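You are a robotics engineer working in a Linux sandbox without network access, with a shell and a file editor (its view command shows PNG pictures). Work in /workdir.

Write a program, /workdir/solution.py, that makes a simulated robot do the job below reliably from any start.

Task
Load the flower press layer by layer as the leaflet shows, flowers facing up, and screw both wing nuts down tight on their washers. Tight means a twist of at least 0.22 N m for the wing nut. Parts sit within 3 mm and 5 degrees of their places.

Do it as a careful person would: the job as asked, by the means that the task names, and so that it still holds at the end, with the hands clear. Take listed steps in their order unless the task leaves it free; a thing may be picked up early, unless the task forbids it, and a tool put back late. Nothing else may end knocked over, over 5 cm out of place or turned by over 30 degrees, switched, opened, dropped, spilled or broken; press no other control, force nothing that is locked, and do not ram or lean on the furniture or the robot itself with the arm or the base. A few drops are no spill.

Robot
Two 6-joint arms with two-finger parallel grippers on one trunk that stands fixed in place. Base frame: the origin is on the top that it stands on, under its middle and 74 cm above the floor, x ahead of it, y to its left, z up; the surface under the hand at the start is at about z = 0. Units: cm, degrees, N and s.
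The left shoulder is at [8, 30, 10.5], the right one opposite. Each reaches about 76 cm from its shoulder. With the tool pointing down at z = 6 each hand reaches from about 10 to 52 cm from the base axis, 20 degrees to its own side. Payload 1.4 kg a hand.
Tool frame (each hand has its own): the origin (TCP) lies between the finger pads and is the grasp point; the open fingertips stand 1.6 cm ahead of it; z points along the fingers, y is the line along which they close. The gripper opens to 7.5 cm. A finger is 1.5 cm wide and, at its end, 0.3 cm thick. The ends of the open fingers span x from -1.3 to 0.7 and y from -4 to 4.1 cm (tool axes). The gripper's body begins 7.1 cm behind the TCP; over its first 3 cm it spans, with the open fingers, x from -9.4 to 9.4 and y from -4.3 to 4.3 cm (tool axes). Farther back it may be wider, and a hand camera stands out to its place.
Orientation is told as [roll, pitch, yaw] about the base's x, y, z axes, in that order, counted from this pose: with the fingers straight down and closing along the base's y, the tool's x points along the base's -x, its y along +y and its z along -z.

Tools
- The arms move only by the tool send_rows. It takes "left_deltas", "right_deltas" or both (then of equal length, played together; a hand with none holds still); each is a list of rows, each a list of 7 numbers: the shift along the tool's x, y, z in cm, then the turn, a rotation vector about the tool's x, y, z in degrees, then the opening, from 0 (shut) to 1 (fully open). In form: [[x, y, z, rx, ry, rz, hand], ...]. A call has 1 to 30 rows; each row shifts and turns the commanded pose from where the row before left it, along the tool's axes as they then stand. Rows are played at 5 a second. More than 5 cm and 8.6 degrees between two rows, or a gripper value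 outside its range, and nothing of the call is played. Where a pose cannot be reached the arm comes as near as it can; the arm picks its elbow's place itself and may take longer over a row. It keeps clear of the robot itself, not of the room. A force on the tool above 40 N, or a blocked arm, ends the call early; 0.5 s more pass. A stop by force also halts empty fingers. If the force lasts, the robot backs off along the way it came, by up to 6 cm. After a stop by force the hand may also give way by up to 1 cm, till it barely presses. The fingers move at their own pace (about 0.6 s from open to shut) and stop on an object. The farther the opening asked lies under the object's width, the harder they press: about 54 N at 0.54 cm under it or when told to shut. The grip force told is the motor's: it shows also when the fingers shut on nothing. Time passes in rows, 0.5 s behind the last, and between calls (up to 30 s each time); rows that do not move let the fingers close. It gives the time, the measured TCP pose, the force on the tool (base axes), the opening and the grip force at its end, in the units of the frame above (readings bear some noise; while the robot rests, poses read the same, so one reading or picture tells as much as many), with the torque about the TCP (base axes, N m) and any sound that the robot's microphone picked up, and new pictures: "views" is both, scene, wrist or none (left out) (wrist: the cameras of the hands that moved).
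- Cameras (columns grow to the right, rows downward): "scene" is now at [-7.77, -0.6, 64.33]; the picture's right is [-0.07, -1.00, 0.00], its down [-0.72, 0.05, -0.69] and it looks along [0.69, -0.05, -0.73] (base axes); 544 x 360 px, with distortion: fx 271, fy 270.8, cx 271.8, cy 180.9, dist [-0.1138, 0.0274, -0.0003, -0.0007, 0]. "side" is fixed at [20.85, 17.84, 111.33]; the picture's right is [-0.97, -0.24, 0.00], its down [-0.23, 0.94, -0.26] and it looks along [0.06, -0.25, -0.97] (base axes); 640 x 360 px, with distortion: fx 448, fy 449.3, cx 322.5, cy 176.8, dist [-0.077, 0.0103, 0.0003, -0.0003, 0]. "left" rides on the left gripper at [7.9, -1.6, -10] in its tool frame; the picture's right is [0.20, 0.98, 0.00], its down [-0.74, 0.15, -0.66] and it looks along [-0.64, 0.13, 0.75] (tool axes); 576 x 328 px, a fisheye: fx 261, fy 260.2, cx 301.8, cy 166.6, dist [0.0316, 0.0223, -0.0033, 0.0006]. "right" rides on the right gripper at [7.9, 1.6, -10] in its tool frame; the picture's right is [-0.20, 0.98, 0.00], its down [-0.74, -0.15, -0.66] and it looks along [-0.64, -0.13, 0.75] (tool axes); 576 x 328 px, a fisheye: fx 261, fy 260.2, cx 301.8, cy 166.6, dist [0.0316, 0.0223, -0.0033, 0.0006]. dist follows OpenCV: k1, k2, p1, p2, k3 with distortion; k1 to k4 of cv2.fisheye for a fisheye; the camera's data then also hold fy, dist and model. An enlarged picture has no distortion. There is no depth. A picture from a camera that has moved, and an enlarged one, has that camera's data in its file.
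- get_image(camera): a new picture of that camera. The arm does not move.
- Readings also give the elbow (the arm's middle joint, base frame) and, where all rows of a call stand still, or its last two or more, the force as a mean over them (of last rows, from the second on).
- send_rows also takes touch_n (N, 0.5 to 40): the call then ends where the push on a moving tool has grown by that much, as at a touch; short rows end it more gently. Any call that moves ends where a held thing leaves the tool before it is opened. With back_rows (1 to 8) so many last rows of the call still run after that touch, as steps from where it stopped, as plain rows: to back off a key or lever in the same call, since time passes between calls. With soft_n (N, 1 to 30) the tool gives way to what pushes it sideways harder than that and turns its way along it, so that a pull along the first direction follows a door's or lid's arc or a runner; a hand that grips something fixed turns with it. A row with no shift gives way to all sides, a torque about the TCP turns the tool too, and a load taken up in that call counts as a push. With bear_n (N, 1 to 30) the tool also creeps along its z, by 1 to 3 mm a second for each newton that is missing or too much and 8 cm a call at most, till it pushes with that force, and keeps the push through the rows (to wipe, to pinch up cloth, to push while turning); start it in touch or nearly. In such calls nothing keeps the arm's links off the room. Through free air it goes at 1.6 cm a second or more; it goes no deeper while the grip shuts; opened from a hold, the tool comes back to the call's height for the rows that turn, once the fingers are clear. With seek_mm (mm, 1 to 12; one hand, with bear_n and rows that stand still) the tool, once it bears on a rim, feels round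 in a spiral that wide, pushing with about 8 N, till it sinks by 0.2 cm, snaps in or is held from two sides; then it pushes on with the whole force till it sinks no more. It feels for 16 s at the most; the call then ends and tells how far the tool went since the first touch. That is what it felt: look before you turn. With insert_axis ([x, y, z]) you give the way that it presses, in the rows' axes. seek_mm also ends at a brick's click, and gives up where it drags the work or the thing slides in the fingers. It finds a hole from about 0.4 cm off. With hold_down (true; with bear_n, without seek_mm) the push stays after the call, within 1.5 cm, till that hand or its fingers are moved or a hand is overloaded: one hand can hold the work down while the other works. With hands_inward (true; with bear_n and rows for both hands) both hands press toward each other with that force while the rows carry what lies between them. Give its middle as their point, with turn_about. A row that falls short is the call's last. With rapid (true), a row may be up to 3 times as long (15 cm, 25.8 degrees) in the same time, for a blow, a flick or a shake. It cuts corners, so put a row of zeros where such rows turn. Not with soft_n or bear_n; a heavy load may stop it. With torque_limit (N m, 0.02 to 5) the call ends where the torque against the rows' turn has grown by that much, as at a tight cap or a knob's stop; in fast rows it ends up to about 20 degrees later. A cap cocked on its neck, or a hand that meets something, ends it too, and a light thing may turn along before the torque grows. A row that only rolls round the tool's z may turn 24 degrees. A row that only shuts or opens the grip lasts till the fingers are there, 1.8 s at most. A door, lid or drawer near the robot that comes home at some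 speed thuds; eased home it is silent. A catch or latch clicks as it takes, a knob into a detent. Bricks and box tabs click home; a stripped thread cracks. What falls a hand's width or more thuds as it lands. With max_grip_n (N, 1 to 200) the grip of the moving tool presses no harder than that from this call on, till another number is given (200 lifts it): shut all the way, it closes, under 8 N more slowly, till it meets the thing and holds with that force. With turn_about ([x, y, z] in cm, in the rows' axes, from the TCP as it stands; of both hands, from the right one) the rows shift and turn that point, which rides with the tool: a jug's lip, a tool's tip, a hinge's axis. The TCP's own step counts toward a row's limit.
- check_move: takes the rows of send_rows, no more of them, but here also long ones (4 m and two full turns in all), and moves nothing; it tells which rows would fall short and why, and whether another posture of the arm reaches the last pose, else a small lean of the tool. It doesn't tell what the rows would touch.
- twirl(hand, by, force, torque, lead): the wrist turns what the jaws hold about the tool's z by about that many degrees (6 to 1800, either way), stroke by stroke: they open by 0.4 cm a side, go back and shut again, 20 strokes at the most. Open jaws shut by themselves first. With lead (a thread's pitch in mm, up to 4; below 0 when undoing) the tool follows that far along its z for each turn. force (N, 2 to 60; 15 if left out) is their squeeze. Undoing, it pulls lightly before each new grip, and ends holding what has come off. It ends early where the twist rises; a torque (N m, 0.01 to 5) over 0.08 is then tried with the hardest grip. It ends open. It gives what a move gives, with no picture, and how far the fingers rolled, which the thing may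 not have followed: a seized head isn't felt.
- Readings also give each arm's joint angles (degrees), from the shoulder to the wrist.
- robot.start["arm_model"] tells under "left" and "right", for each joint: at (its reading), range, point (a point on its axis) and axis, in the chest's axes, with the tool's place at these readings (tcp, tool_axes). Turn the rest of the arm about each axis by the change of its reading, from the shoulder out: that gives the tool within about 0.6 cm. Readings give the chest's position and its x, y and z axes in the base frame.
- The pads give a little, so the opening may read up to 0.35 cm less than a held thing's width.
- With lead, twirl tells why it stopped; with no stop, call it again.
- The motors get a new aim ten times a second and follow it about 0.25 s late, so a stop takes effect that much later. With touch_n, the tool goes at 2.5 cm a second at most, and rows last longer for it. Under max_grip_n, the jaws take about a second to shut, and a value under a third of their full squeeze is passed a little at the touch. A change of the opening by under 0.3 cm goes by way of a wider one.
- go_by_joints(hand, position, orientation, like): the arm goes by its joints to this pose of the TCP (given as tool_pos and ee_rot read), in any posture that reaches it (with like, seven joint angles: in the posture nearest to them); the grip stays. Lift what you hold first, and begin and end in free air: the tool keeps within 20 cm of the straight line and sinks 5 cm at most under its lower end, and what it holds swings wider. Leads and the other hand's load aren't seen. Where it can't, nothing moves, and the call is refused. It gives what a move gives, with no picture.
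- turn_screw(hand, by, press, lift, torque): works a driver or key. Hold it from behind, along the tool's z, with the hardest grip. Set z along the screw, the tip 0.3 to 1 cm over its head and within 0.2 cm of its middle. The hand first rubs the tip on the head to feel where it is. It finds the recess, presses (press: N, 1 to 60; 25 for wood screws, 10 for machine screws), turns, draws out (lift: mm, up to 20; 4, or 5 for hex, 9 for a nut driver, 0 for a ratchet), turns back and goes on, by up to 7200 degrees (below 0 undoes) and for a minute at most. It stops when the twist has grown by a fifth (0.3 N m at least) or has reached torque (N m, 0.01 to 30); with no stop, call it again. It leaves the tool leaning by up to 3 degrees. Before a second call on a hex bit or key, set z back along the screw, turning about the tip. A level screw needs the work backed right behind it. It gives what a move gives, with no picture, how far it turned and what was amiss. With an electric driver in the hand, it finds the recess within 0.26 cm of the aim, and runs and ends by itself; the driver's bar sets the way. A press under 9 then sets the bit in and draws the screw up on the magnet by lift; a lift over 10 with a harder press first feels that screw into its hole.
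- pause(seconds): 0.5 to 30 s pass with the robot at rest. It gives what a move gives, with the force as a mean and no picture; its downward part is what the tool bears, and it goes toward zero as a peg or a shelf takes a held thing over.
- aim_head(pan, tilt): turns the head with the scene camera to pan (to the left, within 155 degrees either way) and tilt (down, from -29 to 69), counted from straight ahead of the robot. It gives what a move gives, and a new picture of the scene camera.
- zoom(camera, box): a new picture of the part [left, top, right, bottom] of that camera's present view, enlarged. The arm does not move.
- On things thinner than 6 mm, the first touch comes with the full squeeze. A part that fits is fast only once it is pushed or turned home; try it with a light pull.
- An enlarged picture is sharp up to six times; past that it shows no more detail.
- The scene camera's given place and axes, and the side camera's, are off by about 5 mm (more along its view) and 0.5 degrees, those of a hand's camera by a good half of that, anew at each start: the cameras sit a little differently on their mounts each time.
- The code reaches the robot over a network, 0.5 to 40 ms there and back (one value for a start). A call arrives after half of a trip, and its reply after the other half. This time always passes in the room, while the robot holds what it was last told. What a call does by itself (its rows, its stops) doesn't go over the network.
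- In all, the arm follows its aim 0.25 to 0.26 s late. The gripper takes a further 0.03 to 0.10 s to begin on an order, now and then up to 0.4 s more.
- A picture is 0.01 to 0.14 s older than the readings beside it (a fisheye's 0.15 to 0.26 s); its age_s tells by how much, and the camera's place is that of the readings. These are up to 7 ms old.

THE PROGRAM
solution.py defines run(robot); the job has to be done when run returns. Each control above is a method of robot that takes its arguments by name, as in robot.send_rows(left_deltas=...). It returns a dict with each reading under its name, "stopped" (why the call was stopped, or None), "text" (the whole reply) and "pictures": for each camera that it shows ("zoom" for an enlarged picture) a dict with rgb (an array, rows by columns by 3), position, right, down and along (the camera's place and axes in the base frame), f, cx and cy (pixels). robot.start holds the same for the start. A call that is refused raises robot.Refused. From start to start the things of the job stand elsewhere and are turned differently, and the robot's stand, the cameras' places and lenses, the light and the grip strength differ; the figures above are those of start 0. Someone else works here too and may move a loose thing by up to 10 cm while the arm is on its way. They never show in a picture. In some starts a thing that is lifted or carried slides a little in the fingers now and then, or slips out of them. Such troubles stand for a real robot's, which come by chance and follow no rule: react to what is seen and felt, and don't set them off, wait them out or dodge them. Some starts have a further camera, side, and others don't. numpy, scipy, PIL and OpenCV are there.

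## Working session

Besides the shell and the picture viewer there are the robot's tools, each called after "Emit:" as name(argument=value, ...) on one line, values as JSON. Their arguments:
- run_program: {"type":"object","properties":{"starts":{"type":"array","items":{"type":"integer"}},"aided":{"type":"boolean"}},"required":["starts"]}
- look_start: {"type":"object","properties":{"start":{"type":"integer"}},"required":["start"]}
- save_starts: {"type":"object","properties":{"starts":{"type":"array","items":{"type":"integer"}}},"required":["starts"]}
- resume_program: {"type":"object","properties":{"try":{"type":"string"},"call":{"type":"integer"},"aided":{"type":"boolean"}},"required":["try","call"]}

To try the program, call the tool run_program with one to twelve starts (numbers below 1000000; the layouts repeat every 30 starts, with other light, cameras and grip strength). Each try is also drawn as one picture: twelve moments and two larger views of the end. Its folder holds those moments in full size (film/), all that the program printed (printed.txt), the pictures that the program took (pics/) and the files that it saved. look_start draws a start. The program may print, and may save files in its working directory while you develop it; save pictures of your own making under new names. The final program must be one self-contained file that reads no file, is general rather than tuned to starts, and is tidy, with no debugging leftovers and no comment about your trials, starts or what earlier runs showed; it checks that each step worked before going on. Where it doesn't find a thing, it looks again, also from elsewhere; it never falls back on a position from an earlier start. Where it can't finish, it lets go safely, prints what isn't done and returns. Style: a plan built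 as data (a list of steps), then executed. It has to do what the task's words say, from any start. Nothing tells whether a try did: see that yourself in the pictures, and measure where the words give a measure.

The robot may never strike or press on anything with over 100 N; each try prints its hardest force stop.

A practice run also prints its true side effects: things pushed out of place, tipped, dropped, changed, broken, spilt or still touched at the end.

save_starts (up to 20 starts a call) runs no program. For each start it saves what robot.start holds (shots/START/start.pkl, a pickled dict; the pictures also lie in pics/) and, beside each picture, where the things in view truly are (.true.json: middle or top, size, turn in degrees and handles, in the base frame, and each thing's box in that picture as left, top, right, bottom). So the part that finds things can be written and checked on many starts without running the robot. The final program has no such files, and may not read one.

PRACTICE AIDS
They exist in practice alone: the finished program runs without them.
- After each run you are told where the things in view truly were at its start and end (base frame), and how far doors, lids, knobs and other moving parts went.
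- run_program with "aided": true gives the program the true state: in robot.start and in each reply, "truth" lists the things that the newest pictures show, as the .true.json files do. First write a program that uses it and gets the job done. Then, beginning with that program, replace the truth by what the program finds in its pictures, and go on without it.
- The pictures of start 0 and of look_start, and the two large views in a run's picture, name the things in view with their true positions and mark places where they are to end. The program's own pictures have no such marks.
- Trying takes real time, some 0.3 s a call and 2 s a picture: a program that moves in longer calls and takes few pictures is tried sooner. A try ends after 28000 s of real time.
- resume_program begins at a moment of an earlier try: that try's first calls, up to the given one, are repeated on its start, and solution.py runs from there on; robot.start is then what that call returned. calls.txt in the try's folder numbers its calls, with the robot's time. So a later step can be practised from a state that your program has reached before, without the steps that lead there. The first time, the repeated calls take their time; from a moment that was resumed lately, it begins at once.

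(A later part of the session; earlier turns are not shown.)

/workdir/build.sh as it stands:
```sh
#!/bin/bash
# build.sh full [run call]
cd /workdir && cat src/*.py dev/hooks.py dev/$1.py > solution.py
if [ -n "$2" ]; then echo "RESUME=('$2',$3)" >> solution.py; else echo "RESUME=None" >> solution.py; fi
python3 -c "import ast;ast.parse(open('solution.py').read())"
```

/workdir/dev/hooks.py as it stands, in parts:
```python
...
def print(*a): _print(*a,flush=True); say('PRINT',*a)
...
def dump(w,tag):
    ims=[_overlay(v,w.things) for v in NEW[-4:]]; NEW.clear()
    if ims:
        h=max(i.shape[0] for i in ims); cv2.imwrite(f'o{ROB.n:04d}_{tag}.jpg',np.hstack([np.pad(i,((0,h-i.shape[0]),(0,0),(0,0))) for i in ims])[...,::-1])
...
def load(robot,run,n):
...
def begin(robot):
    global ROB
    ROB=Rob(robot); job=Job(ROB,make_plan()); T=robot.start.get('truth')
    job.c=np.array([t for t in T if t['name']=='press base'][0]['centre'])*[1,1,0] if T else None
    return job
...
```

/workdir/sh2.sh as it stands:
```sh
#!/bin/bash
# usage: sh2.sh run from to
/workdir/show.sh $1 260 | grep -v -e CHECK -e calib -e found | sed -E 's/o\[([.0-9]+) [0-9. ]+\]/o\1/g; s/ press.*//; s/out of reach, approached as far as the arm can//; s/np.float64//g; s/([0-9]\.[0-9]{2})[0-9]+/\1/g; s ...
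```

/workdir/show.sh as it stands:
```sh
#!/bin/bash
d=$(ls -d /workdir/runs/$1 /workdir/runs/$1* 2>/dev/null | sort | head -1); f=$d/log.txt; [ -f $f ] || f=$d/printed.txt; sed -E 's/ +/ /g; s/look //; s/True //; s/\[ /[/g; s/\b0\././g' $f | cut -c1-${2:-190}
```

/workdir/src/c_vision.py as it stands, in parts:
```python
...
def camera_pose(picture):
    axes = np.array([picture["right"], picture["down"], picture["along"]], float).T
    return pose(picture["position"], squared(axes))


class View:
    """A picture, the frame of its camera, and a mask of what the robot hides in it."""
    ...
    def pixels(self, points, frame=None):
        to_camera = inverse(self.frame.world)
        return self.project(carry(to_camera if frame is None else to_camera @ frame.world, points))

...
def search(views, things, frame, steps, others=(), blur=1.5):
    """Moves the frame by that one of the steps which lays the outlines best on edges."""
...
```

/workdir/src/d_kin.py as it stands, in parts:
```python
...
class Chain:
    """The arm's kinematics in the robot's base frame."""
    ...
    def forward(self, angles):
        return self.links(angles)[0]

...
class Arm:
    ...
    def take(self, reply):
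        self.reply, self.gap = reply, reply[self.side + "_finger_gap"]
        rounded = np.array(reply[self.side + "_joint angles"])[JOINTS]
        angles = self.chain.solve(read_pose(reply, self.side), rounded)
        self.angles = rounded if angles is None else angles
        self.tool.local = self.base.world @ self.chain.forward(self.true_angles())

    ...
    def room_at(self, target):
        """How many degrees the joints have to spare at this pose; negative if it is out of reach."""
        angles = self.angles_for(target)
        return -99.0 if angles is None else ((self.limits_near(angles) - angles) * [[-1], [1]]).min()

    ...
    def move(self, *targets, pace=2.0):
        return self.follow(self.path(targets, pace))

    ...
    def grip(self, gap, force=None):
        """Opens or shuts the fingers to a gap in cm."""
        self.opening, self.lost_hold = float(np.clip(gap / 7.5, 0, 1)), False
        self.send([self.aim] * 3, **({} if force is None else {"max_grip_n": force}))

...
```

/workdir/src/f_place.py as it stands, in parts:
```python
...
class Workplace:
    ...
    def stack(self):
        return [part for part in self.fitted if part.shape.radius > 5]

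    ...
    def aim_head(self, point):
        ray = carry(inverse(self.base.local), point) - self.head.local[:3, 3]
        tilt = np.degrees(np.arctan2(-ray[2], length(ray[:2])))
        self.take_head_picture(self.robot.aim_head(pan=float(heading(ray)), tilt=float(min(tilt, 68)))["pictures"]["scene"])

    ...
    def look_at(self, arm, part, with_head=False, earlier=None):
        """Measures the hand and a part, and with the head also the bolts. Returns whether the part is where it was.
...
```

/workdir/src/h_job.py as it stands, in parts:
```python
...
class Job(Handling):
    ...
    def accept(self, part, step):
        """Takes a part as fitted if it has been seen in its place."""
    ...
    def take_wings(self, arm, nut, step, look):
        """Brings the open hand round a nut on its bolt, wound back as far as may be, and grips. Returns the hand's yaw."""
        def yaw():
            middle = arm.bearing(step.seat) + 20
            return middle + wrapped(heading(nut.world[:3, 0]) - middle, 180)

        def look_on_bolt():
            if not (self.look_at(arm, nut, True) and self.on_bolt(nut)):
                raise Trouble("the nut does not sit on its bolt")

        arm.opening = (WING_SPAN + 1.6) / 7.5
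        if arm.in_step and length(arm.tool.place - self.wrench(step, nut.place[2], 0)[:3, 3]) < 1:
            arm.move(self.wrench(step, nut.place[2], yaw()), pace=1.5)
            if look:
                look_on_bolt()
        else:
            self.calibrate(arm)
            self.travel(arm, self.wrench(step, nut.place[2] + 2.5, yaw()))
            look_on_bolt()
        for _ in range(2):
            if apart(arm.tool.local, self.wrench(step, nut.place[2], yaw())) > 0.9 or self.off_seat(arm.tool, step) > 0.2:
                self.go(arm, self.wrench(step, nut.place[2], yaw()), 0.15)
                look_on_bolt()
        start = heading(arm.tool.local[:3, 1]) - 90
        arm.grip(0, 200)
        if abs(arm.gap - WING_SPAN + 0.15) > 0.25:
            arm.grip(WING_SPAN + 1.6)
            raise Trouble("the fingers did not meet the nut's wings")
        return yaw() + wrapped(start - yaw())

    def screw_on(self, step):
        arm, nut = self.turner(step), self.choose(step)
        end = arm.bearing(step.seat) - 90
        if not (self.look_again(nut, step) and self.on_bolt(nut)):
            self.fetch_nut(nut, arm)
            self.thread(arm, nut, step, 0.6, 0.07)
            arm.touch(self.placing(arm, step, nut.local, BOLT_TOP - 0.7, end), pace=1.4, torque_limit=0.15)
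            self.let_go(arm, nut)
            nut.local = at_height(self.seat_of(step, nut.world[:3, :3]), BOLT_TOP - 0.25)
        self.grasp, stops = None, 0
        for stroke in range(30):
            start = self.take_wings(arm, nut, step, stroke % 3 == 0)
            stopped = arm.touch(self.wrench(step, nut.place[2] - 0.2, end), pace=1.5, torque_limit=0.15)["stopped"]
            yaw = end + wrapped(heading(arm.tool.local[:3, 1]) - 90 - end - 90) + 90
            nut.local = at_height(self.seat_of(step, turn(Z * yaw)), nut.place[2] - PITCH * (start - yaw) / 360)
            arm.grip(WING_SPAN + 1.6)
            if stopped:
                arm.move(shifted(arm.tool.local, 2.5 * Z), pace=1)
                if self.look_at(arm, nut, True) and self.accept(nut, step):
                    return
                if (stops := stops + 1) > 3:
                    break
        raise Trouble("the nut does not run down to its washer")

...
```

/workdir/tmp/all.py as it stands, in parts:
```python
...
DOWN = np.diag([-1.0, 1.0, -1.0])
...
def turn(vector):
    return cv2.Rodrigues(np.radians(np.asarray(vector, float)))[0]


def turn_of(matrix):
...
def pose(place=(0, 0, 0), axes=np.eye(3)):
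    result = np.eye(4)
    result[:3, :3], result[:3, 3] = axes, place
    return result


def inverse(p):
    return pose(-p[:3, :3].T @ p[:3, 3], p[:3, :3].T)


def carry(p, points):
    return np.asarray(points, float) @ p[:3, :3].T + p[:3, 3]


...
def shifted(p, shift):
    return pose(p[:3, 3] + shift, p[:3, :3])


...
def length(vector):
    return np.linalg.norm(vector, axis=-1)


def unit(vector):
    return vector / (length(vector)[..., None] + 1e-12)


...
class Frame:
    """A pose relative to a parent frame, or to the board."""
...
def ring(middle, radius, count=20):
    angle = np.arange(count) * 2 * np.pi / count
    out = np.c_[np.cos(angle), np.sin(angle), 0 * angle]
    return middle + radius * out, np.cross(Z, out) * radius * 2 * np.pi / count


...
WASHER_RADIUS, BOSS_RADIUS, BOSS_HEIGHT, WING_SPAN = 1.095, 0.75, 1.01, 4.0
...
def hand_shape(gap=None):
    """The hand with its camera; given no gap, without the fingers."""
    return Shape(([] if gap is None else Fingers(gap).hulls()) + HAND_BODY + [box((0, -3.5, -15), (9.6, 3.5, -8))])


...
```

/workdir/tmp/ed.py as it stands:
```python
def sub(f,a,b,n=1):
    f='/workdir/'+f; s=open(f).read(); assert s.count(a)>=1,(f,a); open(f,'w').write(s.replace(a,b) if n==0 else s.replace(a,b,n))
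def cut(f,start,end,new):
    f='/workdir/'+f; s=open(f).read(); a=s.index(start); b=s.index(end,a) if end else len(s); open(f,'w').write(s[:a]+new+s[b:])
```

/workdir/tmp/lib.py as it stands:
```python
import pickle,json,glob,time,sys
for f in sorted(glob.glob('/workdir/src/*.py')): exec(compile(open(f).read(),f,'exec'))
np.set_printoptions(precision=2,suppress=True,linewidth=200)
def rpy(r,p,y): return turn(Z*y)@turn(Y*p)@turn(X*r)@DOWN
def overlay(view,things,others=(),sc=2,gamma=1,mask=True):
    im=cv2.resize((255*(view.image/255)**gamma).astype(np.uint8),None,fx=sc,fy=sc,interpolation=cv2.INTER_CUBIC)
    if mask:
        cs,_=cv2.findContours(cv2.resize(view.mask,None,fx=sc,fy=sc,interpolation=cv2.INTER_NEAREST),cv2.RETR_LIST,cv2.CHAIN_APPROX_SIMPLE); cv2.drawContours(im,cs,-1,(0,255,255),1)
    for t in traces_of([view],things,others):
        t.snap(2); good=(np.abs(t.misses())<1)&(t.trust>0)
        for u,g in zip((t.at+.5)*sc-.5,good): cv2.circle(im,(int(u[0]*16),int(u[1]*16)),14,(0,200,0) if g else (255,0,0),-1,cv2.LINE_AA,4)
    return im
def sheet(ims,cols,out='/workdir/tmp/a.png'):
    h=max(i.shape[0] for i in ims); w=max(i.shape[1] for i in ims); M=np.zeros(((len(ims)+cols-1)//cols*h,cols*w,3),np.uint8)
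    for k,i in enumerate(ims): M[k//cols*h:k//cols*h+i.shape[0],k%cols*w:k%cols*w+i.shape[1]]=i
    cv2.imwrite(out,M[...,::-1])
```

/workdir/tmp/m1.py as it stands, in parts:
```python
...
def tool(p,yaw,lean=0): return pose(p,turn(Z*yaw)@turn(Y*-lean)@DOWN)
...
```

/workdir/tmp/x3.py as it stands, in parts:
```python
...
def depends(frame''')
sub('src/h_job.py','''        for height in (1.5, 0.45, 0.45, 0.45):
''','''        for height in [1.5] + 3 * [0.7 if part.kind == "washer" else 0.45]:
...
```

```bash
cd /workdir; ./sh2.sh 037_start55 280 | head -40 | cut -c1-190; ./sh2.sh 037_start75 430 620 | grep -v grip | cut -c1-150 | head -70
```

```text
[280] mv r [.17 7.26 9.04] -45 F [3.1 2.1 1.2] T .06 gap 2.11
[283] r washer o.74 o.74 p0.69 o.77 tool [-.15 .1 -.03 -.04 -.07 .13] part [-.02 7.41 7.89] tilt .75 bolt [.14 -.61] err [-.02 .11 .14]
[284] mv r [.08 7.26 9.21] -45 F [. -.8 -1.5] T .04 gap 2.11
[285] grip (3.69,) 3.7 .1
[289] r washer o.81 p0.77 o.79 tool [-.06 .02 .07 -.06 -.59 .12] part [.08 7.23 7.31] tilt 1.77 bolt [.08 -1.19] err [-.02 -.07 -.04]
[289] STEP lay washer clock 343.2 443.4
[290] grasp r [-10.97 -3. 3.9] lean 0 j[40. -3. 128. 56. 90. 85.] w 2.19 gap 3.99 askew .0 t 615
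[294] r washer o.83 p0.93 tool [.09 -. .05 . -.18 .04] part [-11.03 -3.01 2.8] tilt .13 bolt err [-.03 -.01 .05]
[298] r washer o.83 p0.94 tool [.06 -.01 .01 -.08 -.01 .02] part [-11.05 -2.96 2.81] tilt .11 bolt err [-.05 .04 .06]
[299] mv r [-10.94 -2.93 4.12] -45 F [-.6 -.4 1.1] T -.02 gap 4.0
[300] grip (0, 30) 2.11 26.7
[305] r washer o.91 p0.71 o.81 tool [.08 .19 .26 .47 -.39 .04] part [.21 -7.07 10.3] tilt 1.36 bolt [.35 1.8] err [-.09 .03 .15]
[310] r washer o.89 p0.85 o.81 tool [.02 .03 .01 -.2 .02 -.04] part [.11 -7.35 9.15] tilt 1.34 bolt [.11 .65] err [.01 -.05 .]
[314] r washer o.93 p0.67 o.77 tool [.03 . .05 .07 -.04 -.05] part [.06 -7.29 9.3] tilt .7 bolt [.05 .8] err [-.04 .01 .15]
[315] mv r [.09 -7.35 9.26] -45 F [.5 -.9 1.8] T .06 gap 2.11
[318] r washer o.9 p0.67 o.78 tool [-.02 . -. .12 . .09] part [.07 -7.37 7.85] tilt 1.07 bolt [.07 -.65] err [-.03 -.07 -.]
[319] mv r [.02 -7.27 9.18] -45 F [-3.1 .2 -1.4] T -.09 gap 2.11
[320] grip (3.69,) 3.7 .0
[324] r washer o.91 p0.77 o.84 tool [.06 -.03 -.11 -.01 -.11 -.08] part [.07 -7.28 7.33] tilt 1.77 bolt [.1 -1.17] err [-.03 -.07 -.02]
[324] STEP screw_on nut clock 343.2 485.9
   (barred x33)
[366] r nut False o.88 m0.0 m0.0 tool [.04 -.16 -.19 -.59 -.13 -.07] part [-21.47 6.37 .01] tilt .66 bolt err [4.53 -5.94 -.01]
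[367] grip (0, 5) .0 .2
[368] mv r [-19.89 7.34 3.49] 30 F [-.7 -.2 1.3] T .03 gap .0
[369] mv r [-23.49 5.22 3.45] 30 F [1.1 2.5 .9] T .03 gap .0
[370] mv r [-23.45 5.13 5.94] 30 F [1. .6 -1.5] T .05 gap .0
[371] grip (4,) 4.0 .1
[371] PRINT screw_on nut: the nut cannot be taken where it lies
   (barred x923)
[1354] PRINT screw_on nut: the nut can neither be taken nor pushed free
   (barred x923)
[2336] PRINT screw_on nut: the nut can neither be taken nor pushed free
   (barred x923)
[3318] PRINT screw_on nut: the nut can neither be taken nor pushed free
   (barred x923)
[4300] PRINT screw_on nut: the nut can neither be taken nor pushed free
   (barred x923)
[5281] PRINT screw_on nut: the nut can neither be taken nor pushed free
   (barred x923)
[6264] PRINT screw_on nut: the nut can neither be taken nor pushed free
[431] r nut o.62 o.44 m0.87 tool [.03 -.01 -.11 -.2 -.2 .12] part [-24.26 -4.55 .] tilt .15 bolt err [-.07 -.05 -.02]
[432] mv r [-24.26 -4.4 2.38] -236 F [-.6 -.4 1.1] T .0 gap 5.71
[438] r nut o.75 o.75 m0.92 o.71 tool [.12 .18 .02 -. -.45 -.13] part [.3 -7.18 9.99] tilt 1.16 bolt [.4 1.49] err [-.02 .02 .17]
[443] r nut o.72 o.72 m0.91 o.72 tool [.05 -.17 -.05 .28 .09 -.4] part [-.04 -7.33 8.92] tilt .2 bolt [.09 .42] err [-.04 -.03 .1]
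[451] r nut o.74 o.73 m0.92 o.72 tool [-.04 -.01 .02 .08 .09 .03] part [-.19 -7.23 8.92] tilt .19 bolt [.11 .42] err [.01 -.13 .1]
[459] r nut o.72 o.73 m0.91 o.72 tool [.02 .01 -. -.02 -.1 -.06] part [.05 -7.2 8.96] tilt .32 bolt [.18 .46] err [.05 -.11 .03]
[460] mv r [-.16 -7.24 10.64] -226 F [3.1 3.9 3.8] T .01 gap 3.86
[463] r nut o.74 o.74 m0.9 o.73 tool [-.07 .03 -.14 -.07 .2 .16] part [-.14 -7.33 8.32] tilt .26 bolt [.05 -.18] err [-.04 -.13 -.]
[465] mv r [-.02 -7.39 10.47] -46 F [.3 2. 1.3] T .06 gap 3.86
[471] r nut o.75 m0.89 o.77 tool [.04 -.06 -.15 .07 .29 .07] part [-.08 -7.34 8.19] tilt .61 bolt [.05 -.31] err [.03 -.04 -.03]
[473] STOPPED send_rows stopped in row 5 (right hand): the torque grew by the amount asked; the commanded pose is now the measured one
[473] mv r [-.27 -6.89 10.51] -241 F [1.3 -.5 .3] T -.05 gap 3.86
[478] r nut o.67 o.67 m0.81 o.68 tool [-. -.01 -.16 -.05 .14 .29] part [-.01 -7.29 8.26] tilt .17 bolt [.09 -.24] err [-.01 -.08 .04]
[483] r nut o.65 o.65 m0.87 o.63 tool [.05 -.03 .03 -.01 .09 -.1] part [-.01 -7.3 8.21] tilt .11 bolt [.1 -.29] err [-.01 -.1 -.01]
[488] r nut o.49 o.66 m0.9 o.71 tool [.04 -.18 -.08 1.56 .39 .04] part [-. -7.42 8.17] tilt 2.09 bolt [.16 -.33] err [.02 -.25 -.05]
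[492] r nut o.64 o.64 m0.87 o.67 tool [.02 -.12 .06 .06 -.14 .32] part [. -7.46 8.24] tilt 1.75 bolt [.2 -.26] err [.02 -.29 .02]
[494] STOPPED send_rows stopped in row 16 (right hand): the torque grew by the amount asked; the commanded pose is now the measured one
[494] mv r [-.1 -7.28 10.38] 21 F [-2. -.6 .4] T -.1 gap 3.86
[499] r nut o.94 m0.86 o.88 tool [-.02 .09 -.26 -.2 -.32 .09] part [-.06 -7.38 8.19] tilt .22 bolt [.1 -.31] err [-.06 .01 -.04]
[504] r nut o.94 m0.86 o.9 tool [-.01 -.04 .03 -.02 -.02 .05] part [-.05 -7.39 8.18] tilt .22 bolt [.11 -.32] err [-.06 .01 -.04]
[509] r nut o.88 m0.86 o.88 tool [.05 .03 . -.23 .04 .04] part [-.05 -7.38 8.2] tilt .35 bolt [.1 -.3] err [-.05 .02 -.02]
[511] mv r [-.06 -7.39 10.52] -46 F [2.1 3.3 1.5] T .02 gap 3.86
[517] r nut o.75 o.75 m0.86 o.83 tool [.02 -.02 -.12 .01 .3 -.06] part [-.05 -7.37 8.12] tilt .63 bolt [.09 -.38] err [.06 -.07 -.11]
[519] STOPPED send_rows stopped in row 4 (right hand): the torque grew by the amount asked; the commanded pose is now the measured one
[519] mv r [-.3 -6.95 10.48] -232 F [1.2 3.2 5.4] T -.04 gap 3.86
[524] r nut o.72 o.72 m0.84 o.71 tool [-.06 -.01 -.06 .09 -.05 -.08] part [-.13 -7.3 8.21] tilt .04 bolt [.03 -.29] err [-.03 -. .09]
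[529] r nut o.7 o.71 m0.87 o.71 tool [.03 .01 .15 .02 -.15 -.04] part [-.13 -7.28 8.22] tilt .08 bolt [.03 -.28] err [-.03 .02 .1]
[534] r nut o.73 o.73 m0.9 o.77 tool [.02 .12 -.1 -.6 .1 .02] part [-.11 -7.25 8.2] tilt .31 bolt [.04 -.3] err [-.01 .04 .08]
[536] STOPPED send_rows stopped in row 4 (right hand): the torque grew by the amount asked; the commanded pose is now the measured one
[536] mv r [-.12 -7.16 10.11] -243 F [1.2 3.6 3.6] T -.02 gap 3.86
[541] r nut o.66 o.66 m0.83 o.67 tool [.09 .05 -.09 -.42 .07 .15] part [-.01 -7.26 8.19] tilt .3 bolt [.1 -.31] err [-.01 -.06 .07]
[541] PRINT screw_on nut: the nut does not run down to its washer
[552] r nut o.7 o.74 m0.8 o.7 tool [.09 .04 .04 -.12 -.01 .] part [-.01 -7.27 8.17] tilt .3 bolt [.09 -.33] err [-.02 -.07 .05]
[556] r nut o.7 o.71 m0.83 o.71 tool [.08 .02 .09 -.36 -.07 -.05] part [. -7.29 8.28] tilt .09 bolt [.1 -.22] err [-. -.09 .16]
[561] r nut o.67 o.67 m0.89 o.76 tool [.02 -.1 -.18 1.08 .47 .17] part [-. -7.41 8.12] tilt 2.0 bolt [.16 -.38] err [.01 -.25 -.]
[563] STOPPED send_rows stopped in row 17 (right hand): the torque grew by the amount asked; the commanded pose is now the measured one
[563] mv r [.24 -7.41 9.95] 15 F [-3.5 -3. .2] T -.08 gap 3.86
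[568] r nut o.87 m0.84 o.81 tool [-.05 .03 . -.05 -.32 -.15] part [-.08 -7.33 8.2] tilt .53 bolt [.05 -.3] err [-.19 -.03 .07]
[573] r nut o.88 m0.85 o.79 tool [-.05 -.1 -.01 .06 .12 -.02] part [-.05 -7.38 8.16] tilt .48 bolt [.11 -.34] err [-.16 -.09 .04]
[578] r nut o.85 m0.85 o.81 tool [.07 .04 -.01 -.16 .05 -.] part [-.01 -7.38 8.13] tilt .43 bolt [.13 -.37] err [-.11 -.09 .01]
[580] mv r [-.03 -7.34 10.46] -46 F [2.9 4.6 2.7] T .04 gap 3.86
[585] STOPPED send_rows stopped in row 4 (right hand): the torque grew by the amount asked; the commanded pose is now the measured one
[585] mv r [-.15 -6.86 10.52] -239 F [1.1 1.5 1.7] T -.03 gap 3.86
[590] r nut o.7 o.7 m0.83 o.68 tool [-.06 .01 -.08 -.11 -.12 -.05] part [-. -7.28 8.16] tilt .28 bolt [.1 -.34] err [-.1 -.08 .03]
[595] r nut o.74 o.73 m0.85 o.71 tool [.03 .02 .14 .01 -.03 -.1] part [-. -7.28 8.16] tilt .11 bolt [.1 -.34] err [-.1 -.07 .03]
[600] r nut o.66 o.67 m0.88 o.71 tool [-.04 -.16 -.1 .74 .16 .16] part [-. -7.45 8.11] tilt 1.72 bolt [.19 -.39] err [-.1 -.28 -.01]
[602] STOPPED send_rows stopped in row 16 (right hand): the torque grew by the amount asked; the commanded pose is now the measured one
[602] mv r [.26 -7.33 9.93] 23 F [-1.6 -1.1 -.1] T -.07 gap 3.86
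[607] r nut o.84 m0.88 o.8 tool [-.04 -.02 .01 .09 -.22 -.] part [-.03 -7.35 8.11] tilt .46 bolt [.09 -.39] err [-.14 -.05 -.01]
[612] r nut o.88 m0.86 o.79 tool [-.07 -.05 .02 .01 .03 -.03] part [-.07 -7.35 8.15] tilt .58 bolt [.07 -.35] err [-.18 -.06 .02]
[618] r nut o.85 m0.88 o.8 tool [.06 .01 -.06 -.09 .03 .] part [-.02 -7.35 8.09] tilt .46 bolt [.1 -.41] err [-.13 -.05 -.03]
[620] mv r [-.04 -7.38 10.53] -46 F [2.4 1.9 .6] T .06 gap 3.86
```

```bash
cd /workdir && ls runs/037_start55 | grep -v -e look -e '^cp' | tail -22 | paste -sd' '; ls runs/037_start55/film; grep barred runs/037_start55/log.txt | sed -n '1,6p;34,50p' | cut -c1-120; python3 -c "
import cv2,glob
f=sorted(glob.glob('runs/037_start55/film/*'))[-1]; im=cv2.imread(f); print(im.shape); cv2.imwrite('tmp/a.png',im)"
```

```text
o0283_wash.jpg o0289_wash.jpg o0294_wash.jpg o0298_wash.jpg o0305_wash.jpg o0310_wash.jpg o0314_wash.jpg o0318_wash.jpg o0324_wash.jpg o0361_cal.jpg o0366_nut.jpg o0378_find.jpg o1360_find.jpg o2342_find.jpg o3324_find.jpg o4306_find.jpg o5287_find.jpg o6270_find.jpg o7251_find.jpg pics printed.txt solution.py
00_0s.png
01_38s.png
02_82s.png
03_125s.png
04_185s.png
05_264s.png
06_413s.png
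07_569s.png
08_736s.png
09_859s.png
10_1001s.png
11_1125s.png
[101] barred r [-14.99 -28.09   3.7 ] lean 10 j[ -24.  -32.  146.   70.   81. -114.]
[102] barred r [-14.99 -24.59   3.75] lean 20 j[ -22.  -31.  146.   73.   71. -113.]
[103] barred r [-14.99 -26.59   3.7 ] lean 10 j[ -17.  -34.  147.   70.   80. -107.]
[104] barred r [-14.99 -28.09   3.6 ] lean 0 j[ -10.  -36.  149.   66.   90. -100.]
[105] barred r [-14.99 -24.59   3.7 ] lean 10 j[ -8. -36. 148.  69.  80. -97.]
[106] barred r [-14.99 -26.59   3.6 ] lean 0 j[ -3. -36. 150.  67.  90. -92.]
[141] barred r [-15.03 -27.95   3.72] lean 10 j[ -23.  -32.  147.   70.   81. -113.]
[142] barred r [-15.03 -24.45   3.75] lean 20 j[ -21.  -32.  146.   73.   72. -112.]
[143] barred r [-15.03 -26.45   3.71] lean 10 j[ -16.  -34.  147.   70.   81. -106.]
[144] barred r [-15.03 -27.95   3.62] lean 0 j[ -9. -36. 149.  67.  90. -99.]
[145] barred r [-15.03 -24.45   3.7 ] lean 10 j[ -7. -36. 148.  69.  80. -96.]
[146] barred r [-15.03 -26.45   3.61] lean 0 j[ -2. -36. 150.  67.  90. -91.]
[147] barred r [-15.03 -24.45   3.61] lean 0 j[  9. -36. 149.  67.  90. -81.]
[148] barred r [-15.04 -22.95   3.6 ] lean 0 j[ 16. -35. 149.  66.  90. -74.]
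[149] barred r [-15.04 -22.95   3.75] lean 20 j[  2. -37. 148.  69. 110.  92.]
[150] barred r [-15.03 -26.45   3.76] lean 20 j[-16. -38. 149.  63. 109.  73.]
[327] barred r [-21.69   6.7    1.73] lean 5 j[ 87.  19. 108.  57.  93. -36.]
[328] barred r [-21.36   6.21   1.75] lean 10 j[ 82.   8. 121.  44.  83. -41.]
[329] barred r [-21.42   6.29   1.8 ] lean 20 j[ 78.   2. 128.  37.  76. -44.]
[330] barred l [-21.62   6.26   2.3 ] lean 10 j[ 84.  15. 110.  50.  81. -62.]
[331] barred r [-21.79   6.84   1.78] lean 15 j[ 90.  27. 100.  65.  98. -32.]
[332] barred l [-21.72   6.19   2.26] lean 0 j[ 88.  20. 105.  55.  90. -58.]
[333] barred r [-21.76   6.81   1.8 ] lean 25 j[ 92.  36.  92.  74. 103. -29.]
(400, 640, 3)
```

View /workdir/runs/037_start55/film.png

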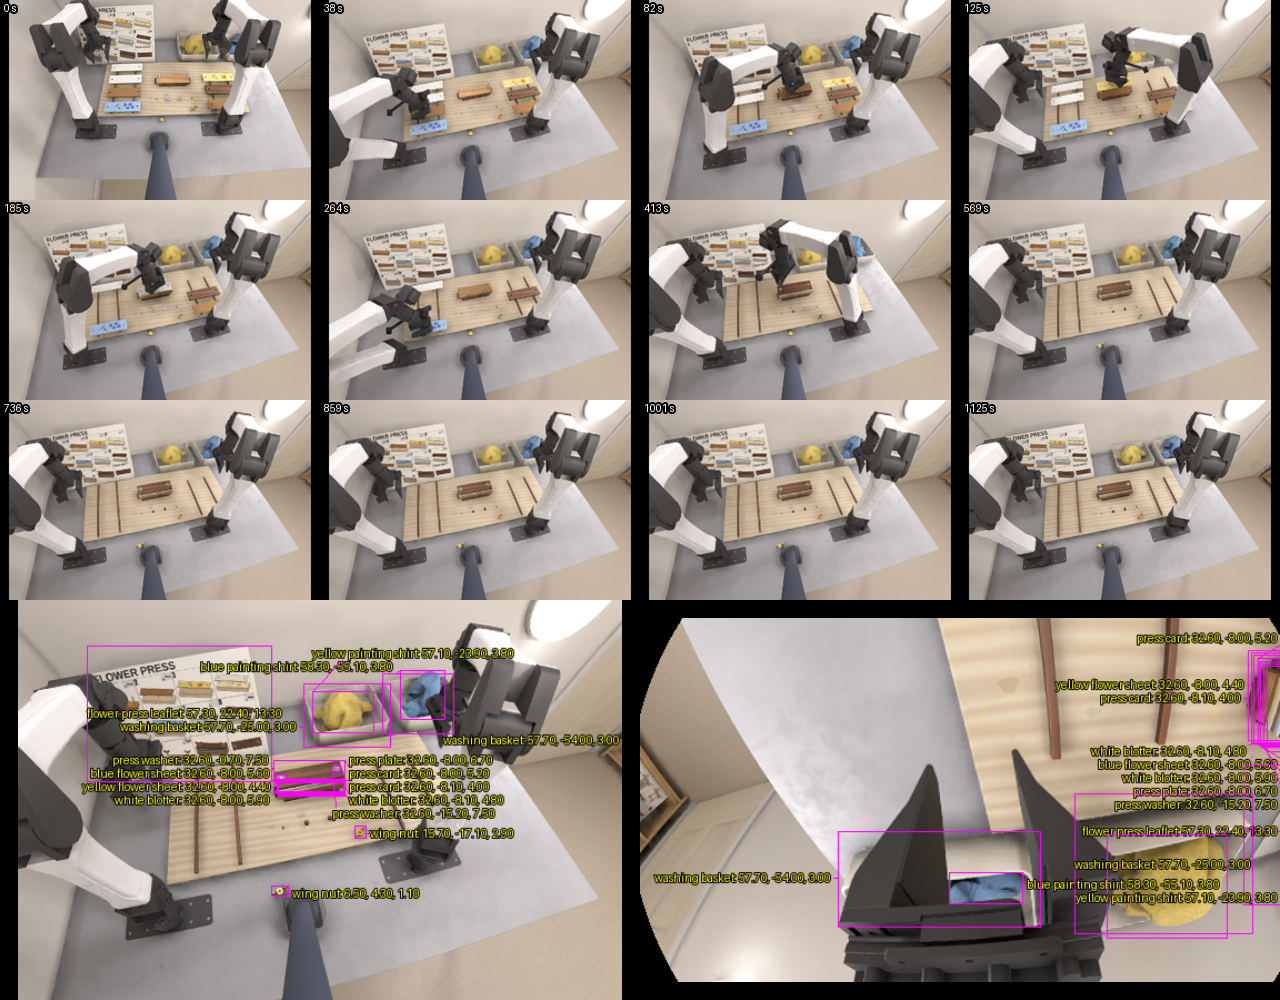

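```bash
cd /workdir && cat > dev/e17.py <<'E'
def run(robot):
    job=begin(robot); rng=np.random.default_rng(0); out=[]
    job.base.local=pose()
    for a in job.arms: a.take(a.reply)
    while len(out)<900:
        arm=job.arms[rng.integers(2)]
        r,b=rng.uniform(5,15),rng.uniform(-80,80); place=turn(Z*b)[:,0]*r+Z*rng.uniform(1.7,4)
        d=b+rng.normal()*50; lean=rng.uniform(0,50)
        axes=turn(np.cross(Z,turn(Z*d)[:,0])*lean)@turn(Z*rng.uniform(-180,180))@DOWN
        t=pose(place,axes)
        if arm.room_at(t)<0: continue
        via=shifted(t,unit(place*[1,1,0])*8+X*8+Z*6)
        try: path=arm.path([via,t],8)
        except Trouble: continue
        path=[path[round(i)] for i in np.linspace(0,len(path)-1,min(len(path),14))]
        arm.opening=float(rng.choice([0,0.45,0.75]))
        poses=[arm.commanded]+[arm.chain.forward(a) for a in path]
        rows=[[*map(float,s[:3,3]),*map(float,turn_of(s[:3,:3])),arm.opening] for s in (inverse(a)@b for a,b in zip(poses,poses[1:]))]
        try: text=robot.check_move(**{arm.side+'_deltas':rows})['text']
        except robot.Refused as e: continue
        out.append((arm.side,t,np.array(path),arm.opening,text))
    pickle.dump(out,open('probe.pkl','wb'))
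    print(sum('would meet' in o[4] for o in out)); print([o[4] for o in out if 'would meet' in o[4]][:2])
    job.aim_head(np.array([2.,0,0])); job.robot.get_image(camera='scene')
E
./build.sh e17; cat > tmp/x4.py <<'E'
from ed import *
sub('src/h_job.py','''pace=1.4, torque_limit=0.15)''','''pace=1.4, torque_limit=0.2)''')
sub('src/h_job.py','''end), pace=1.5, torque_limit=0.15)["stopped"]''','''end), pace=1.5, torque_limit=0.25)["stopped"]''')
sub('src/h_job.py','''            arm.grip(WING_SPAN + 1.6)
            if stopped:
                arm.move(shifted(arm.tool.local, 2.5 * Z), pace=1)
                if self.look_at(arm, nut, True) and self.accept(nut, step):
                    return
                if (stops := stops + 1) > 3:
                    break
''','''            arm.grip(WING_SPAN + 1.6)
            if stopped:
                arm.move(shifted(arm.tool.local, 2.5 * Z), pace=1)
                if self.look_at(arm, nut, True) and self.accept(nut, step):
                    return
            if (stops := stops + 1 if stopped else 0) > 4:
                break
''')
E
cd tmp && python3 x4.py
```

```text
(no output)
```

Emit:
run_program(starts=[55], aided=true)

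```text
start 55: the program ran to its end; ended at 51 s after 902 calls; force stops 0; side effects: none; picture: runs/038_start55/film.png
truly, at the start (base frame, cm): press card middle [25.7, 17.5, 2.8], turned -90.0 degrees; yellow flower sheet middle [33.9, -33.5, 2.8], turned -90.0 degrees; white blotter middle [33.9, 17.5, 2.8], turned -90.0 degrees; press card middle [17.5, -33.5, 2.8], turned -90.0 degrees; blue flower sheet middle [17.5, 17.5, 2.8], turned -90.0 degrees; white blotter middle [42.1, 17.5, 2.8], turned -90.0 degrees; press plate middle [25.7, -33.5, 3.2], turned -90.0 degrees; press washer middle [21.5, -5.0, 2.9], turned -90.0 degrees; press washer middle [21.5, -11.0, 2.9], turned -90.0 degrees; wing nut middle [11.1, -1.6, 1.1], turned -56.0 degrees; wing nut middle [15.7, -17.1, 2.9], turned -54.0 degrees; flower press leaflet middle [57.3, 22.4, 13.3], turned -90.0 degrees; yellow painting shirt middle [57.1, -23.9, 3.8], its own corners (two of the hem, then the upper outer ends) [[59.4, -20.9, 0.5], [58.4, -26.7, 0.5], [60.3, -33.4, 0.5], [52.8, -18.9, 0.5]], the middle of its top edge [56.7, -27.4, 6.4], 18% lying open; washing basket middle [57.7, -25.0, 3.0], turned -90.0 degrees; press base middle [32.5, -8.0, 5.1], turned -90.0 degrees; drawing board middle [29.5, -8.0, 1.5], turned -90.0 degrees
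truly, at the end (base frame, cm): press card middle [25.7, 17.5, 2.8], turned -90.0 degrees; yellow flower sheet middle [33.9, -33.5, 2.8], turned -90.0 degrees; white blotter middle [33.9, 17.5, 2.8], turned -90.0 degrees; press card middle [17.5, -33.5, 2.8], turned -90.0 degrees; blue flower sheet middle [17.5, 17.5, 2.8], turned -90.0 degrees; white blotter middle [42.1, 17.5, 2.8], turned -90.0 degrees; press plate middle [25.7, -33.5, 3.2], turned -90.0 degrees; press washer middle [21.5, -5.0, 2.9], turned -90.0 degrees; press washer middle [21.5, -11.0, 2.9], turned -90.0 degrees; wing nut middle [11.1, -1.6, 1.1], turned -56.0 degrees; wing nut middle [15.7, -17.1, 2.9], turned -54.0 degrees; flower press leaflet middle [57.3, 22.4, 13.3], turned -90.0 degrees; yellow painting shirt middle [57.1, -23.9, 3.8], its own corners (two of the hem, then the upper outer ends) [[59.4, -20.9, 0.5], [58.4, -26.7, 0.5], [60.3, -33.4, 0.5], [52.8, -18.9, 0.5]], the middle of its top edge [56.7, -27.4, 6.4], 18% lying open; washing basket middle [57.7, -25.0, 3.0], turned -90.0 degrees; press base middle [32.5, -8.0, 5.1], turned -90.0 degrees; drawing board middle [29.5, -8.0, 1.5], turned -90.0 degrees
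466
["right hand would fall short: row 5, 6, 7, 8, 9, 10, 11, 12, 13, 14 (row 5: the arm would meet the robot's body; short by 2.9 cm and 6.0 degrees; no clear posture reaches the last pose from here)", "left hand would fall short: row 14 (row 14: the arm would meet the robot's body; short by 4.7 cm and 2.0 degrees; no clear posture reaches the last pose from here)"]
```

```bash
cd /workdir && cat > tmp/c3.py <<'E'
exec(open('/workdir/tmp/lib.py').read())
import re
O=pickle.load(open('/workdir/runs/038_start55/probe.pkl','rb'))
S=pickle.load(open('/workdir/shots/25/start.pkl','rb'))
y=np.array(['would meet' in o[4] for o in O])
print(len(O),y.mean(),sum('fall short' in o[4] for o in O))
def best(d):
    ts=np.sort(d); e=[((d<t)!=y).sum() for t in ts]; k=np.argmin(e); return e[k],round(ts[k],2)
H=[carry(o[1],np.vstack([hand_shape(round(7.5*o[3],1)).points,hand_shape(round(7.5*o[3],1)).corners])) for o in O]
for cx in (-4,-2,0,2):
  for k in (-.2,-.1,0,.1):
    d=np.array([np.hypot(h[:,0]-cx-k*h[:,2],h[:,1]).min() for h in H]); print((cx,k),*best(d),end=' | ')
  print()
# simple sphere features
for name,pts in (('wrist',[[-4.5,0,-13]]),('w2',[[-4.5,0,-16.5]]),('tcp',[[0,0,0]])):
    d=np.array([length(carry(o[1],pts)[:,:2]).min() for o in O]); print(name,best(d))
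r=np.array([length(o[1][:2,3]) for o in O])
for lo in range(5,15): m=(r>lo)&(r<lo+1); print(lo,m.sum(),(~y[m]).sum(),end='; ')
E
python3 tmp/c3.py; ls runs/038_start55/pics; python3 -c "
import cv2,glob
f=sorted(glob.glob('runs/038_start55/pics/*scene.png'))[-1]; im=cv2.imread(f); b=cv2.imread('runs/037_start55/o0378_find.jpg'); cv2.imwrite('tmp/a.png',cv2.resize(im,None,fx=2,fy=2))"
```

```text
900 0.5177777777777778 466
(-4, -0.2) 211 7.95 | (-4, -0.1) 226 7.81 | (-4, 0) 241 5.8 | (-4, 0.1) 250 4.91 | 
(-2, -0.2) 217 6.36 | (-2, -0.1) 234 5.76 | (-2, 0) 245 4.38 | (-2, 0.1) 248 3.76 | 
(0, -0.2) 221 4.69 | (0, -0.1) 231 3.81 | (0, 0) 243 3.13 | (0, 0.1) 264 2.23 | 
(2, -0.2) 230 3.03 | (2, -0.1) 242 2.53 | (2, 0) 267 1.99 | (2, 0.1) 287 1.33 | 
wrist (np.int64(249), np.float64(13.91))
w2 (np.int64(255), np.float64(14.54))
tcp (np.int64(224), np.float64(9.2))
5 84 6; 6 99 9; 7 71 14; 8 105 35; 9 93 47; 10 101 68; 11 88 69; 12 88 60; 13 85 68; 14 86 58; 000_left.json
000_left.png
000_right.json
000_right.png
000_scene.json
000_scene.png
000_side.json
000_side.png
910_scene.json
910_scene.png
911_scene.json
911_scene.png
```

View /workdir/tmp/a.png

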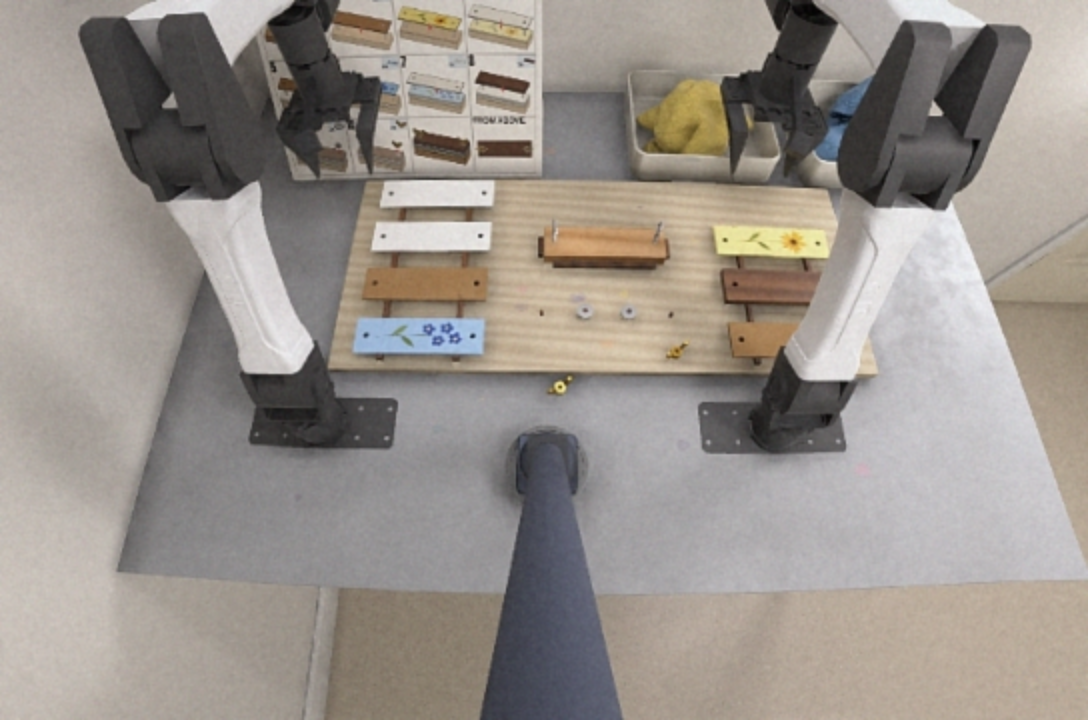

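```bash
cd /workdir && cat > tmp/c4.py <<'E'
exec(open('/workdir/tmp/lib.py').read())
import re
O=pickle.load(open('/workdir/runs/038_start55/probe.pkl','rb'))
S=pickle.load(open('/workdir/shots/25/start.pkl','rb'))
ch={s:Chain(S['arm_model'][s],np.array(S['chest position'])) for s in('left','right')}
P=[];y=[];first=[]
for side,t,path,op,text in O:
    m=re.search(r'\(row (\d+): the arm would meet',text); k=int(m[1]) if m else 99
    first.append(k-len(path) if m else 99)
    if k>len(path): P.append((side,path[-1],op)); y.append(0)
    elif k>=len(path)-3: P.append((side,path[k-1],op)); y.append(1); P.append((side,path[k-2],op)); y.append(0)
print(np.unique(first,return_counts=True)); y=np.array(y,bool)
T=[ch[s].forward(a) for s,a,o in P]
def best(d):
    o=np.argsort(d); e=np.cumsum(~y[o])+(y.sum()-np.cumsum(y[o])); k=e.argmin(); return int(e[k]),round(d[o][k],2)
H=[carry(t,np.vstack([hand_shape(round(7.5*p[2],1)).points[::2],hand_shape(round(7.5*p[2],1)).corners])) for t,p in zip(T,P)]
n=max(map(len,H)); H=np.array([np.resize(h,(n,3)) for h in H])
print(len(y),y.sum())
def sd(H,half,top,r,cx,k):
    q=np.stack([np.abs(H[...,0])-half,np.abs(H[...,1])-half,H[...,2]-top],-1)
    b=length(np.maximum(q,0))+np.minimum(q.max(-1),0)
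    return np.minimum(b,np.hypot(H[...,0]-cx-k*H[...,2],H[...,1])-r).min(1)
res=[]
for half in (3,4,5):
  for top in (2,5,10,15):
    for r in (0,2,3,4):
      for k in (0,-.1,-.2): res.append((*best(sd(H,half,top,r,0,k)),half,top,r,k))
print(sorted(res)[:8])
pickle.dump((P,T,y),open('/workdir/tmp/pt.pkl','wb'))
d=sd(H,*sorted(res)[0][2:5],0,sorted(res)[0][5])
for i in np.argsort(-d*y)[:12]: print(P[i][0],P[i][1].round(),T[i][:3,3],round(d[i],1))
E
python3 tmp/c4.py
```

```text
(array([-9, -8, -7, -6, -5, -4, -3, -2, -1,  0, 99]), array([  7,   6,  13,   6,   7,  24,  24,  33, 143, 203, 434]))
1240 403
[(184, np.float64(2.79), 3, 2, 0, -0.2), (189, np.float64(0.92), 4, 5, 2, -0.2), (190, np.float64(1.8), 4, 2, 0, -0.1), (191, np.float64(0.08), 5, 5, 3, -0.2), (192, np.float64(2.7), 3, 5, 0, -0.2), (194, np.float64(1.83), 3, 5, 0, -0.1), (194, np.float64(2.25), 3, 2, 0, -0.1), (196, np.float64(-0.09), 5, 5, 2, -0.1)]
right [ 74.  57.  27.  81.  77. -49.] [19.72 19.28  9.2 ] 20.4
left [ 78.  52.  35.  85.  83. -49.] [ 17.07 -15.98   9.35] 18.3
right [ 78.  49.  42.  79.  90. -45.] [18.8  15.9   8.91] 17.9
right [ 80.  51.  41.  73.  91. -40.] [18.   18.83  8.54] 17.8
left [ 77.  51.  42.  84.  92. -48.] [ 20.08 -13.68   7.92] 17.7
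right [  50.  -41.  138.   78.   76. -109.] [ 14.55 -19.88   8.97] 17.5
left [ 83.  52.  36.  82. 106.  95.] [ 12.72 -21.27   9.22] 17.2
right [ 79.  49.  43.  77.  88. -44.] [17.46 16.54  8.2 ] 17.1
right [ 81.  52.  41.  78. 101. -44.] [19.45 16.65  8.33] 17.1
left [  32.  -32.  140.   81.   55. -109.] [12.03 19.18  7.62] 17.1
left [ 82.  53.  35.  80.  89. -25.] [ 14.28 -17.87   8.76] 16.7
right [ 78.  48.  45.  74.  82. -25.] [14.97 16.83  8.25] 16.7
```

```bash
cd /workdir && cat > tmp/c5.py <<'E'
exec(open('/workdir/tmp/lib.py').read())
P,T,y=pickle.load(open('/workdir/tmp/pt.pkl','rb'))
keep=[i for i in range(len(y)) if length(T[i][:2,3])<15 and P[i][1][1]>-20 and abs(T[i][1,3])<10 and P[i][1][2]<135]
P=[P[i] for i in keep];T=[T[i] for i in keep];y=y[keep]; print(len(y),y.sum())
def best(d):
    o=np.argsort(d); e=np.cumsum(~y[o])+(y.sum()-np.cumsum(y[o])); k=e.argmin(); return int(e[k]),round(float(d[o][k]),2)
H=[carry(t,np.vstack([hand_shape(round(7.5*p[2],1)).points[::2],hand_shape(round(7.5*p[2],1)).corners])) for t,p in zip(T,P)]
n=max(map(len,H)); H=np.array([np.resize(h,(n,3)) for h in H])
def sd(H,half,top,r,k):
    q=np.stack([np.abs(H[...,0])-half,np.abs(H[...,1])-half,H[...,2]-top],-1)
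    b=length(np.maximum(q,0))+np.minimum(q.max(-1),0)
    return np.minimum(b,np.hypot(H[...,0]-k*H[...,2],H[...,1])-r).min(1)
res=[(*best(sd(H,half,top,r,k)),half,top,r,k) for half in (3,4,5) for top in (0,2,5,10) for r in (0,2,3,4) for k in (0,-.1,-.2,-.3)]
print(sorted(res)[:6])
d=sd(H,*sorted(res)[0][2:])
print('false free'); 
for i in np.argsort(-d*y)[:8]: print(P[i][0],P[i][1].round(),T[i][:3,3],P[i][2],round(d[i],1))
print('nearest free')
r=np.array([length(t[:2,3])+99*(t[2,3]>4) for t in T])+99*y
for i in np.argsort(r)[:14]: print(P[i][0],P[i][1].round(),T[i][:3,3],P[i][2],'z',T[i][:3,2],'x',T[i][:3,0],round(d[i],1))
E
python3 tmp/c5.py
```

```text
766 271
[(92, 3.88, 3, 0, 0, -0.3), (93, 1.8, 4, 2, 0, -0.1), (94, 1.76, 4, 2, 2, -0.3), (94, 2.7, 3, 2, 0, -0.2), (97, 2.7, 3, 5, 0, -0.2), (98, 3.1, 4, 0, 0, -0.2)]
false free
left [ 81.  26.  90.  68.  77. -17.] [ 8.88 -2.27  5.18] 0.0 6.4
left [  80.    6.  122.   33.   53. -105.] [ 6.04 -7.05  4.97] 0.0 6.0
right [ 76.  19. 104.  53.  73.  -4.] [9.32 1.85 3.63] 0.0 5.9
left [78. 40. 81. 81. 80.  5.] [ 8.99 -0.04  2.84] 0.0 5.4
left [ 84.  -0. 125.  54.  90.   2.] [8.08 8.61 3.72] 0.0 5.4
left [ 77.   2. 130.  52.  64.  13.] [2.71 9.22 3.42] 0.0 5.4
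right [74. 36. 94. 80. 80. 21.] [ 8.5  -4.63  2.33] 0.0 5.3
left [ 82.  12. 114.  54.  88. -61.] [13.36  2.05  2.39] 0.45 5.2
nearest free
left [ 70.   9. 128.  44.  66.  88.] [5.1  0.93 2.14] 0.75 z [-0.38 -0.13 -0.91] x [-0.87 -0.28  0.41] 1.0
right [ 70.  12. 121.  60.  67.  95.] [ 4.47 -3.06  3.29] 0.75 z [-0.45 -0.08 -0.89] x [-0.8   0.49  0.36] 1.9
right [ 78.  -3. 134.  36.  53. -60.] [ 4.91 -3.03  2.63] 0.45 z [-0.54  0.31 -0.78] x [ 0.6  -0.51 -0.62] 1.8
right [ 67.   8. 128.  51.  64.  92.] [ 4.99 -3.35  2.64] 0.45 z [-0.45  0.05 -0.89] x [-0.8   0.43  0.43] 1.9
left [77. 29. 96. 67. 77. 58.] [ 5.64 -2.17  2.53] 0.45 z [-0.27  0.14 -0.95] x [-0.91  0.29  0.3 ] 1.6
right [  78.   15.  113.   58.   56. -110.] [6.43 1.37 2.24] 0.45 z [-0.57  0.03 -0.82] x [ 0.82  0.12 -0.56] 2.4
left [ 64.  18. 120.  43.  52.  44.] [ 6.6  -0.49  2.79] 0.75 z [-0.56 -0.26 -0.79] x [-0.8   0.41  0.43] 2.9
left [ 80.  19. 106.  60.  88.  76.] [ 6.58 -1.35  2.76] 0.0 z [-0.05  0.08 -1.  ] x [-1.    0.07  0.05] 0.9
left [ 76.   3. 129.  46.  81. 115.] [6.66 1.11 1.89] 0.45 z [-0.15 -0.07 -0.99] x [-0.76 -0.64  0.16] 1.7
right [ 65.  29. 110.  54.  53.  53.] [6.58 1.59 1.75] 0.0 z [-0.61  0.1  -0.78] x [-0.79 -0.17  0.59] 2.3
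left [ 78.   2. 129.  42.  86. 104.] [6.86 0.18 2.07] 0.45 z [-0.05 -0.14 -0.99] x [-0.9  -0.43  0.1 ] 0.4
right [ 65.  29. 105.  79.  63.  95.] [ 6.72 -1.76  3.69] 0.75 z [-0.62 -0.25 -0.75] x [-0.67  0.66  0.33] 3.6
right [89. 34. 82. 69. 85. 13.] [4.57 5.24 3.48] 0.0 z [-0.08 -0.08 -0.99] x [-0.25 -0.96  0.1 ] 2.7
left [ 60.  29. 111.  68.  51.  59.] [6.89 1.84 3.94] 0.75 z [-0.72 -0.   -0.69] x [-0.69 -0.15  0.71] 4.0
```

```bash
cd /workdir && cat > tmp/c6.py <<'E'
exec(open('/workdir/tmp/lib.py').read())
def pic(f):
    d=json.load(open(f+'.json')); d['rgb']=cv2.imread(f+'.png')[...,::-1].copy(); return d
ims=[]
for f in ('runs/038_start55/pics/911_scene','runs/038_start55/pics/000_side'):
    p=pic(f); print({k:v for k,v in p.items() if k!='rgb'}); v=View(p,Frame(camera_pose(p)))
    im=cv2.resize(p['rgb'],None,fx=4,fy=4,interpolation=cv2.INTER_CUBIC)
    for z,r,c in ((0,5.5,(255,0,0)),(10,2.5,(0,255,0)),(20,2.5,(0,255,0)),(35,2.5,(0,255,0))):
        at=(v.pixels(ring(np.array([0,0,z]),r,40)[0])+.5)*4-.5; cv2.polylines(im,[at.astype(np.int32)],True,c,1)
    c=(v.pixels(np.array([0,0,12.]))*4).astype(int); x0=max(0,c[0]-300); y0=max(0,min(c[1]-350,im.shape[0]-700)); ims.append(im[y0:y0+700,x0:x0+600])
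sheet(ims,2)
E
python3 tmp/c6.py
```

```text
{'position': [-10.18, 0.09, 61.67], 'right': [0.015, -0.9999, 0.0], 'down': [-0.927, -0.0139, -0.3749], 'along': [0.3748, 0.0056, -0.9271], 'f': 246.4, 'cx': 271.8, 'cy': 180.9, 'fy': 246.1, 'dist': [-0.1138, 0.0274, -0.0003, -0.0007, 0], 'model': 'radial', 'age_s': 0.021}
{'position': [10.85, 11.01, 114.45], 'right': [-0.8368, -0.5476, 0.0], 'down': [-0.5396, 0.8246, -0.1699], 'along': [0.093, -0.1422, -0.9855], 'f': 418.5, 'cx': 322.5, 'cy': 176.8, 'fy': 419.8, 'dist': [-0.077, 0.0103, 0.0003, -0.0003, 0], 'model': 'radial', 'age_s': 0.041}
```

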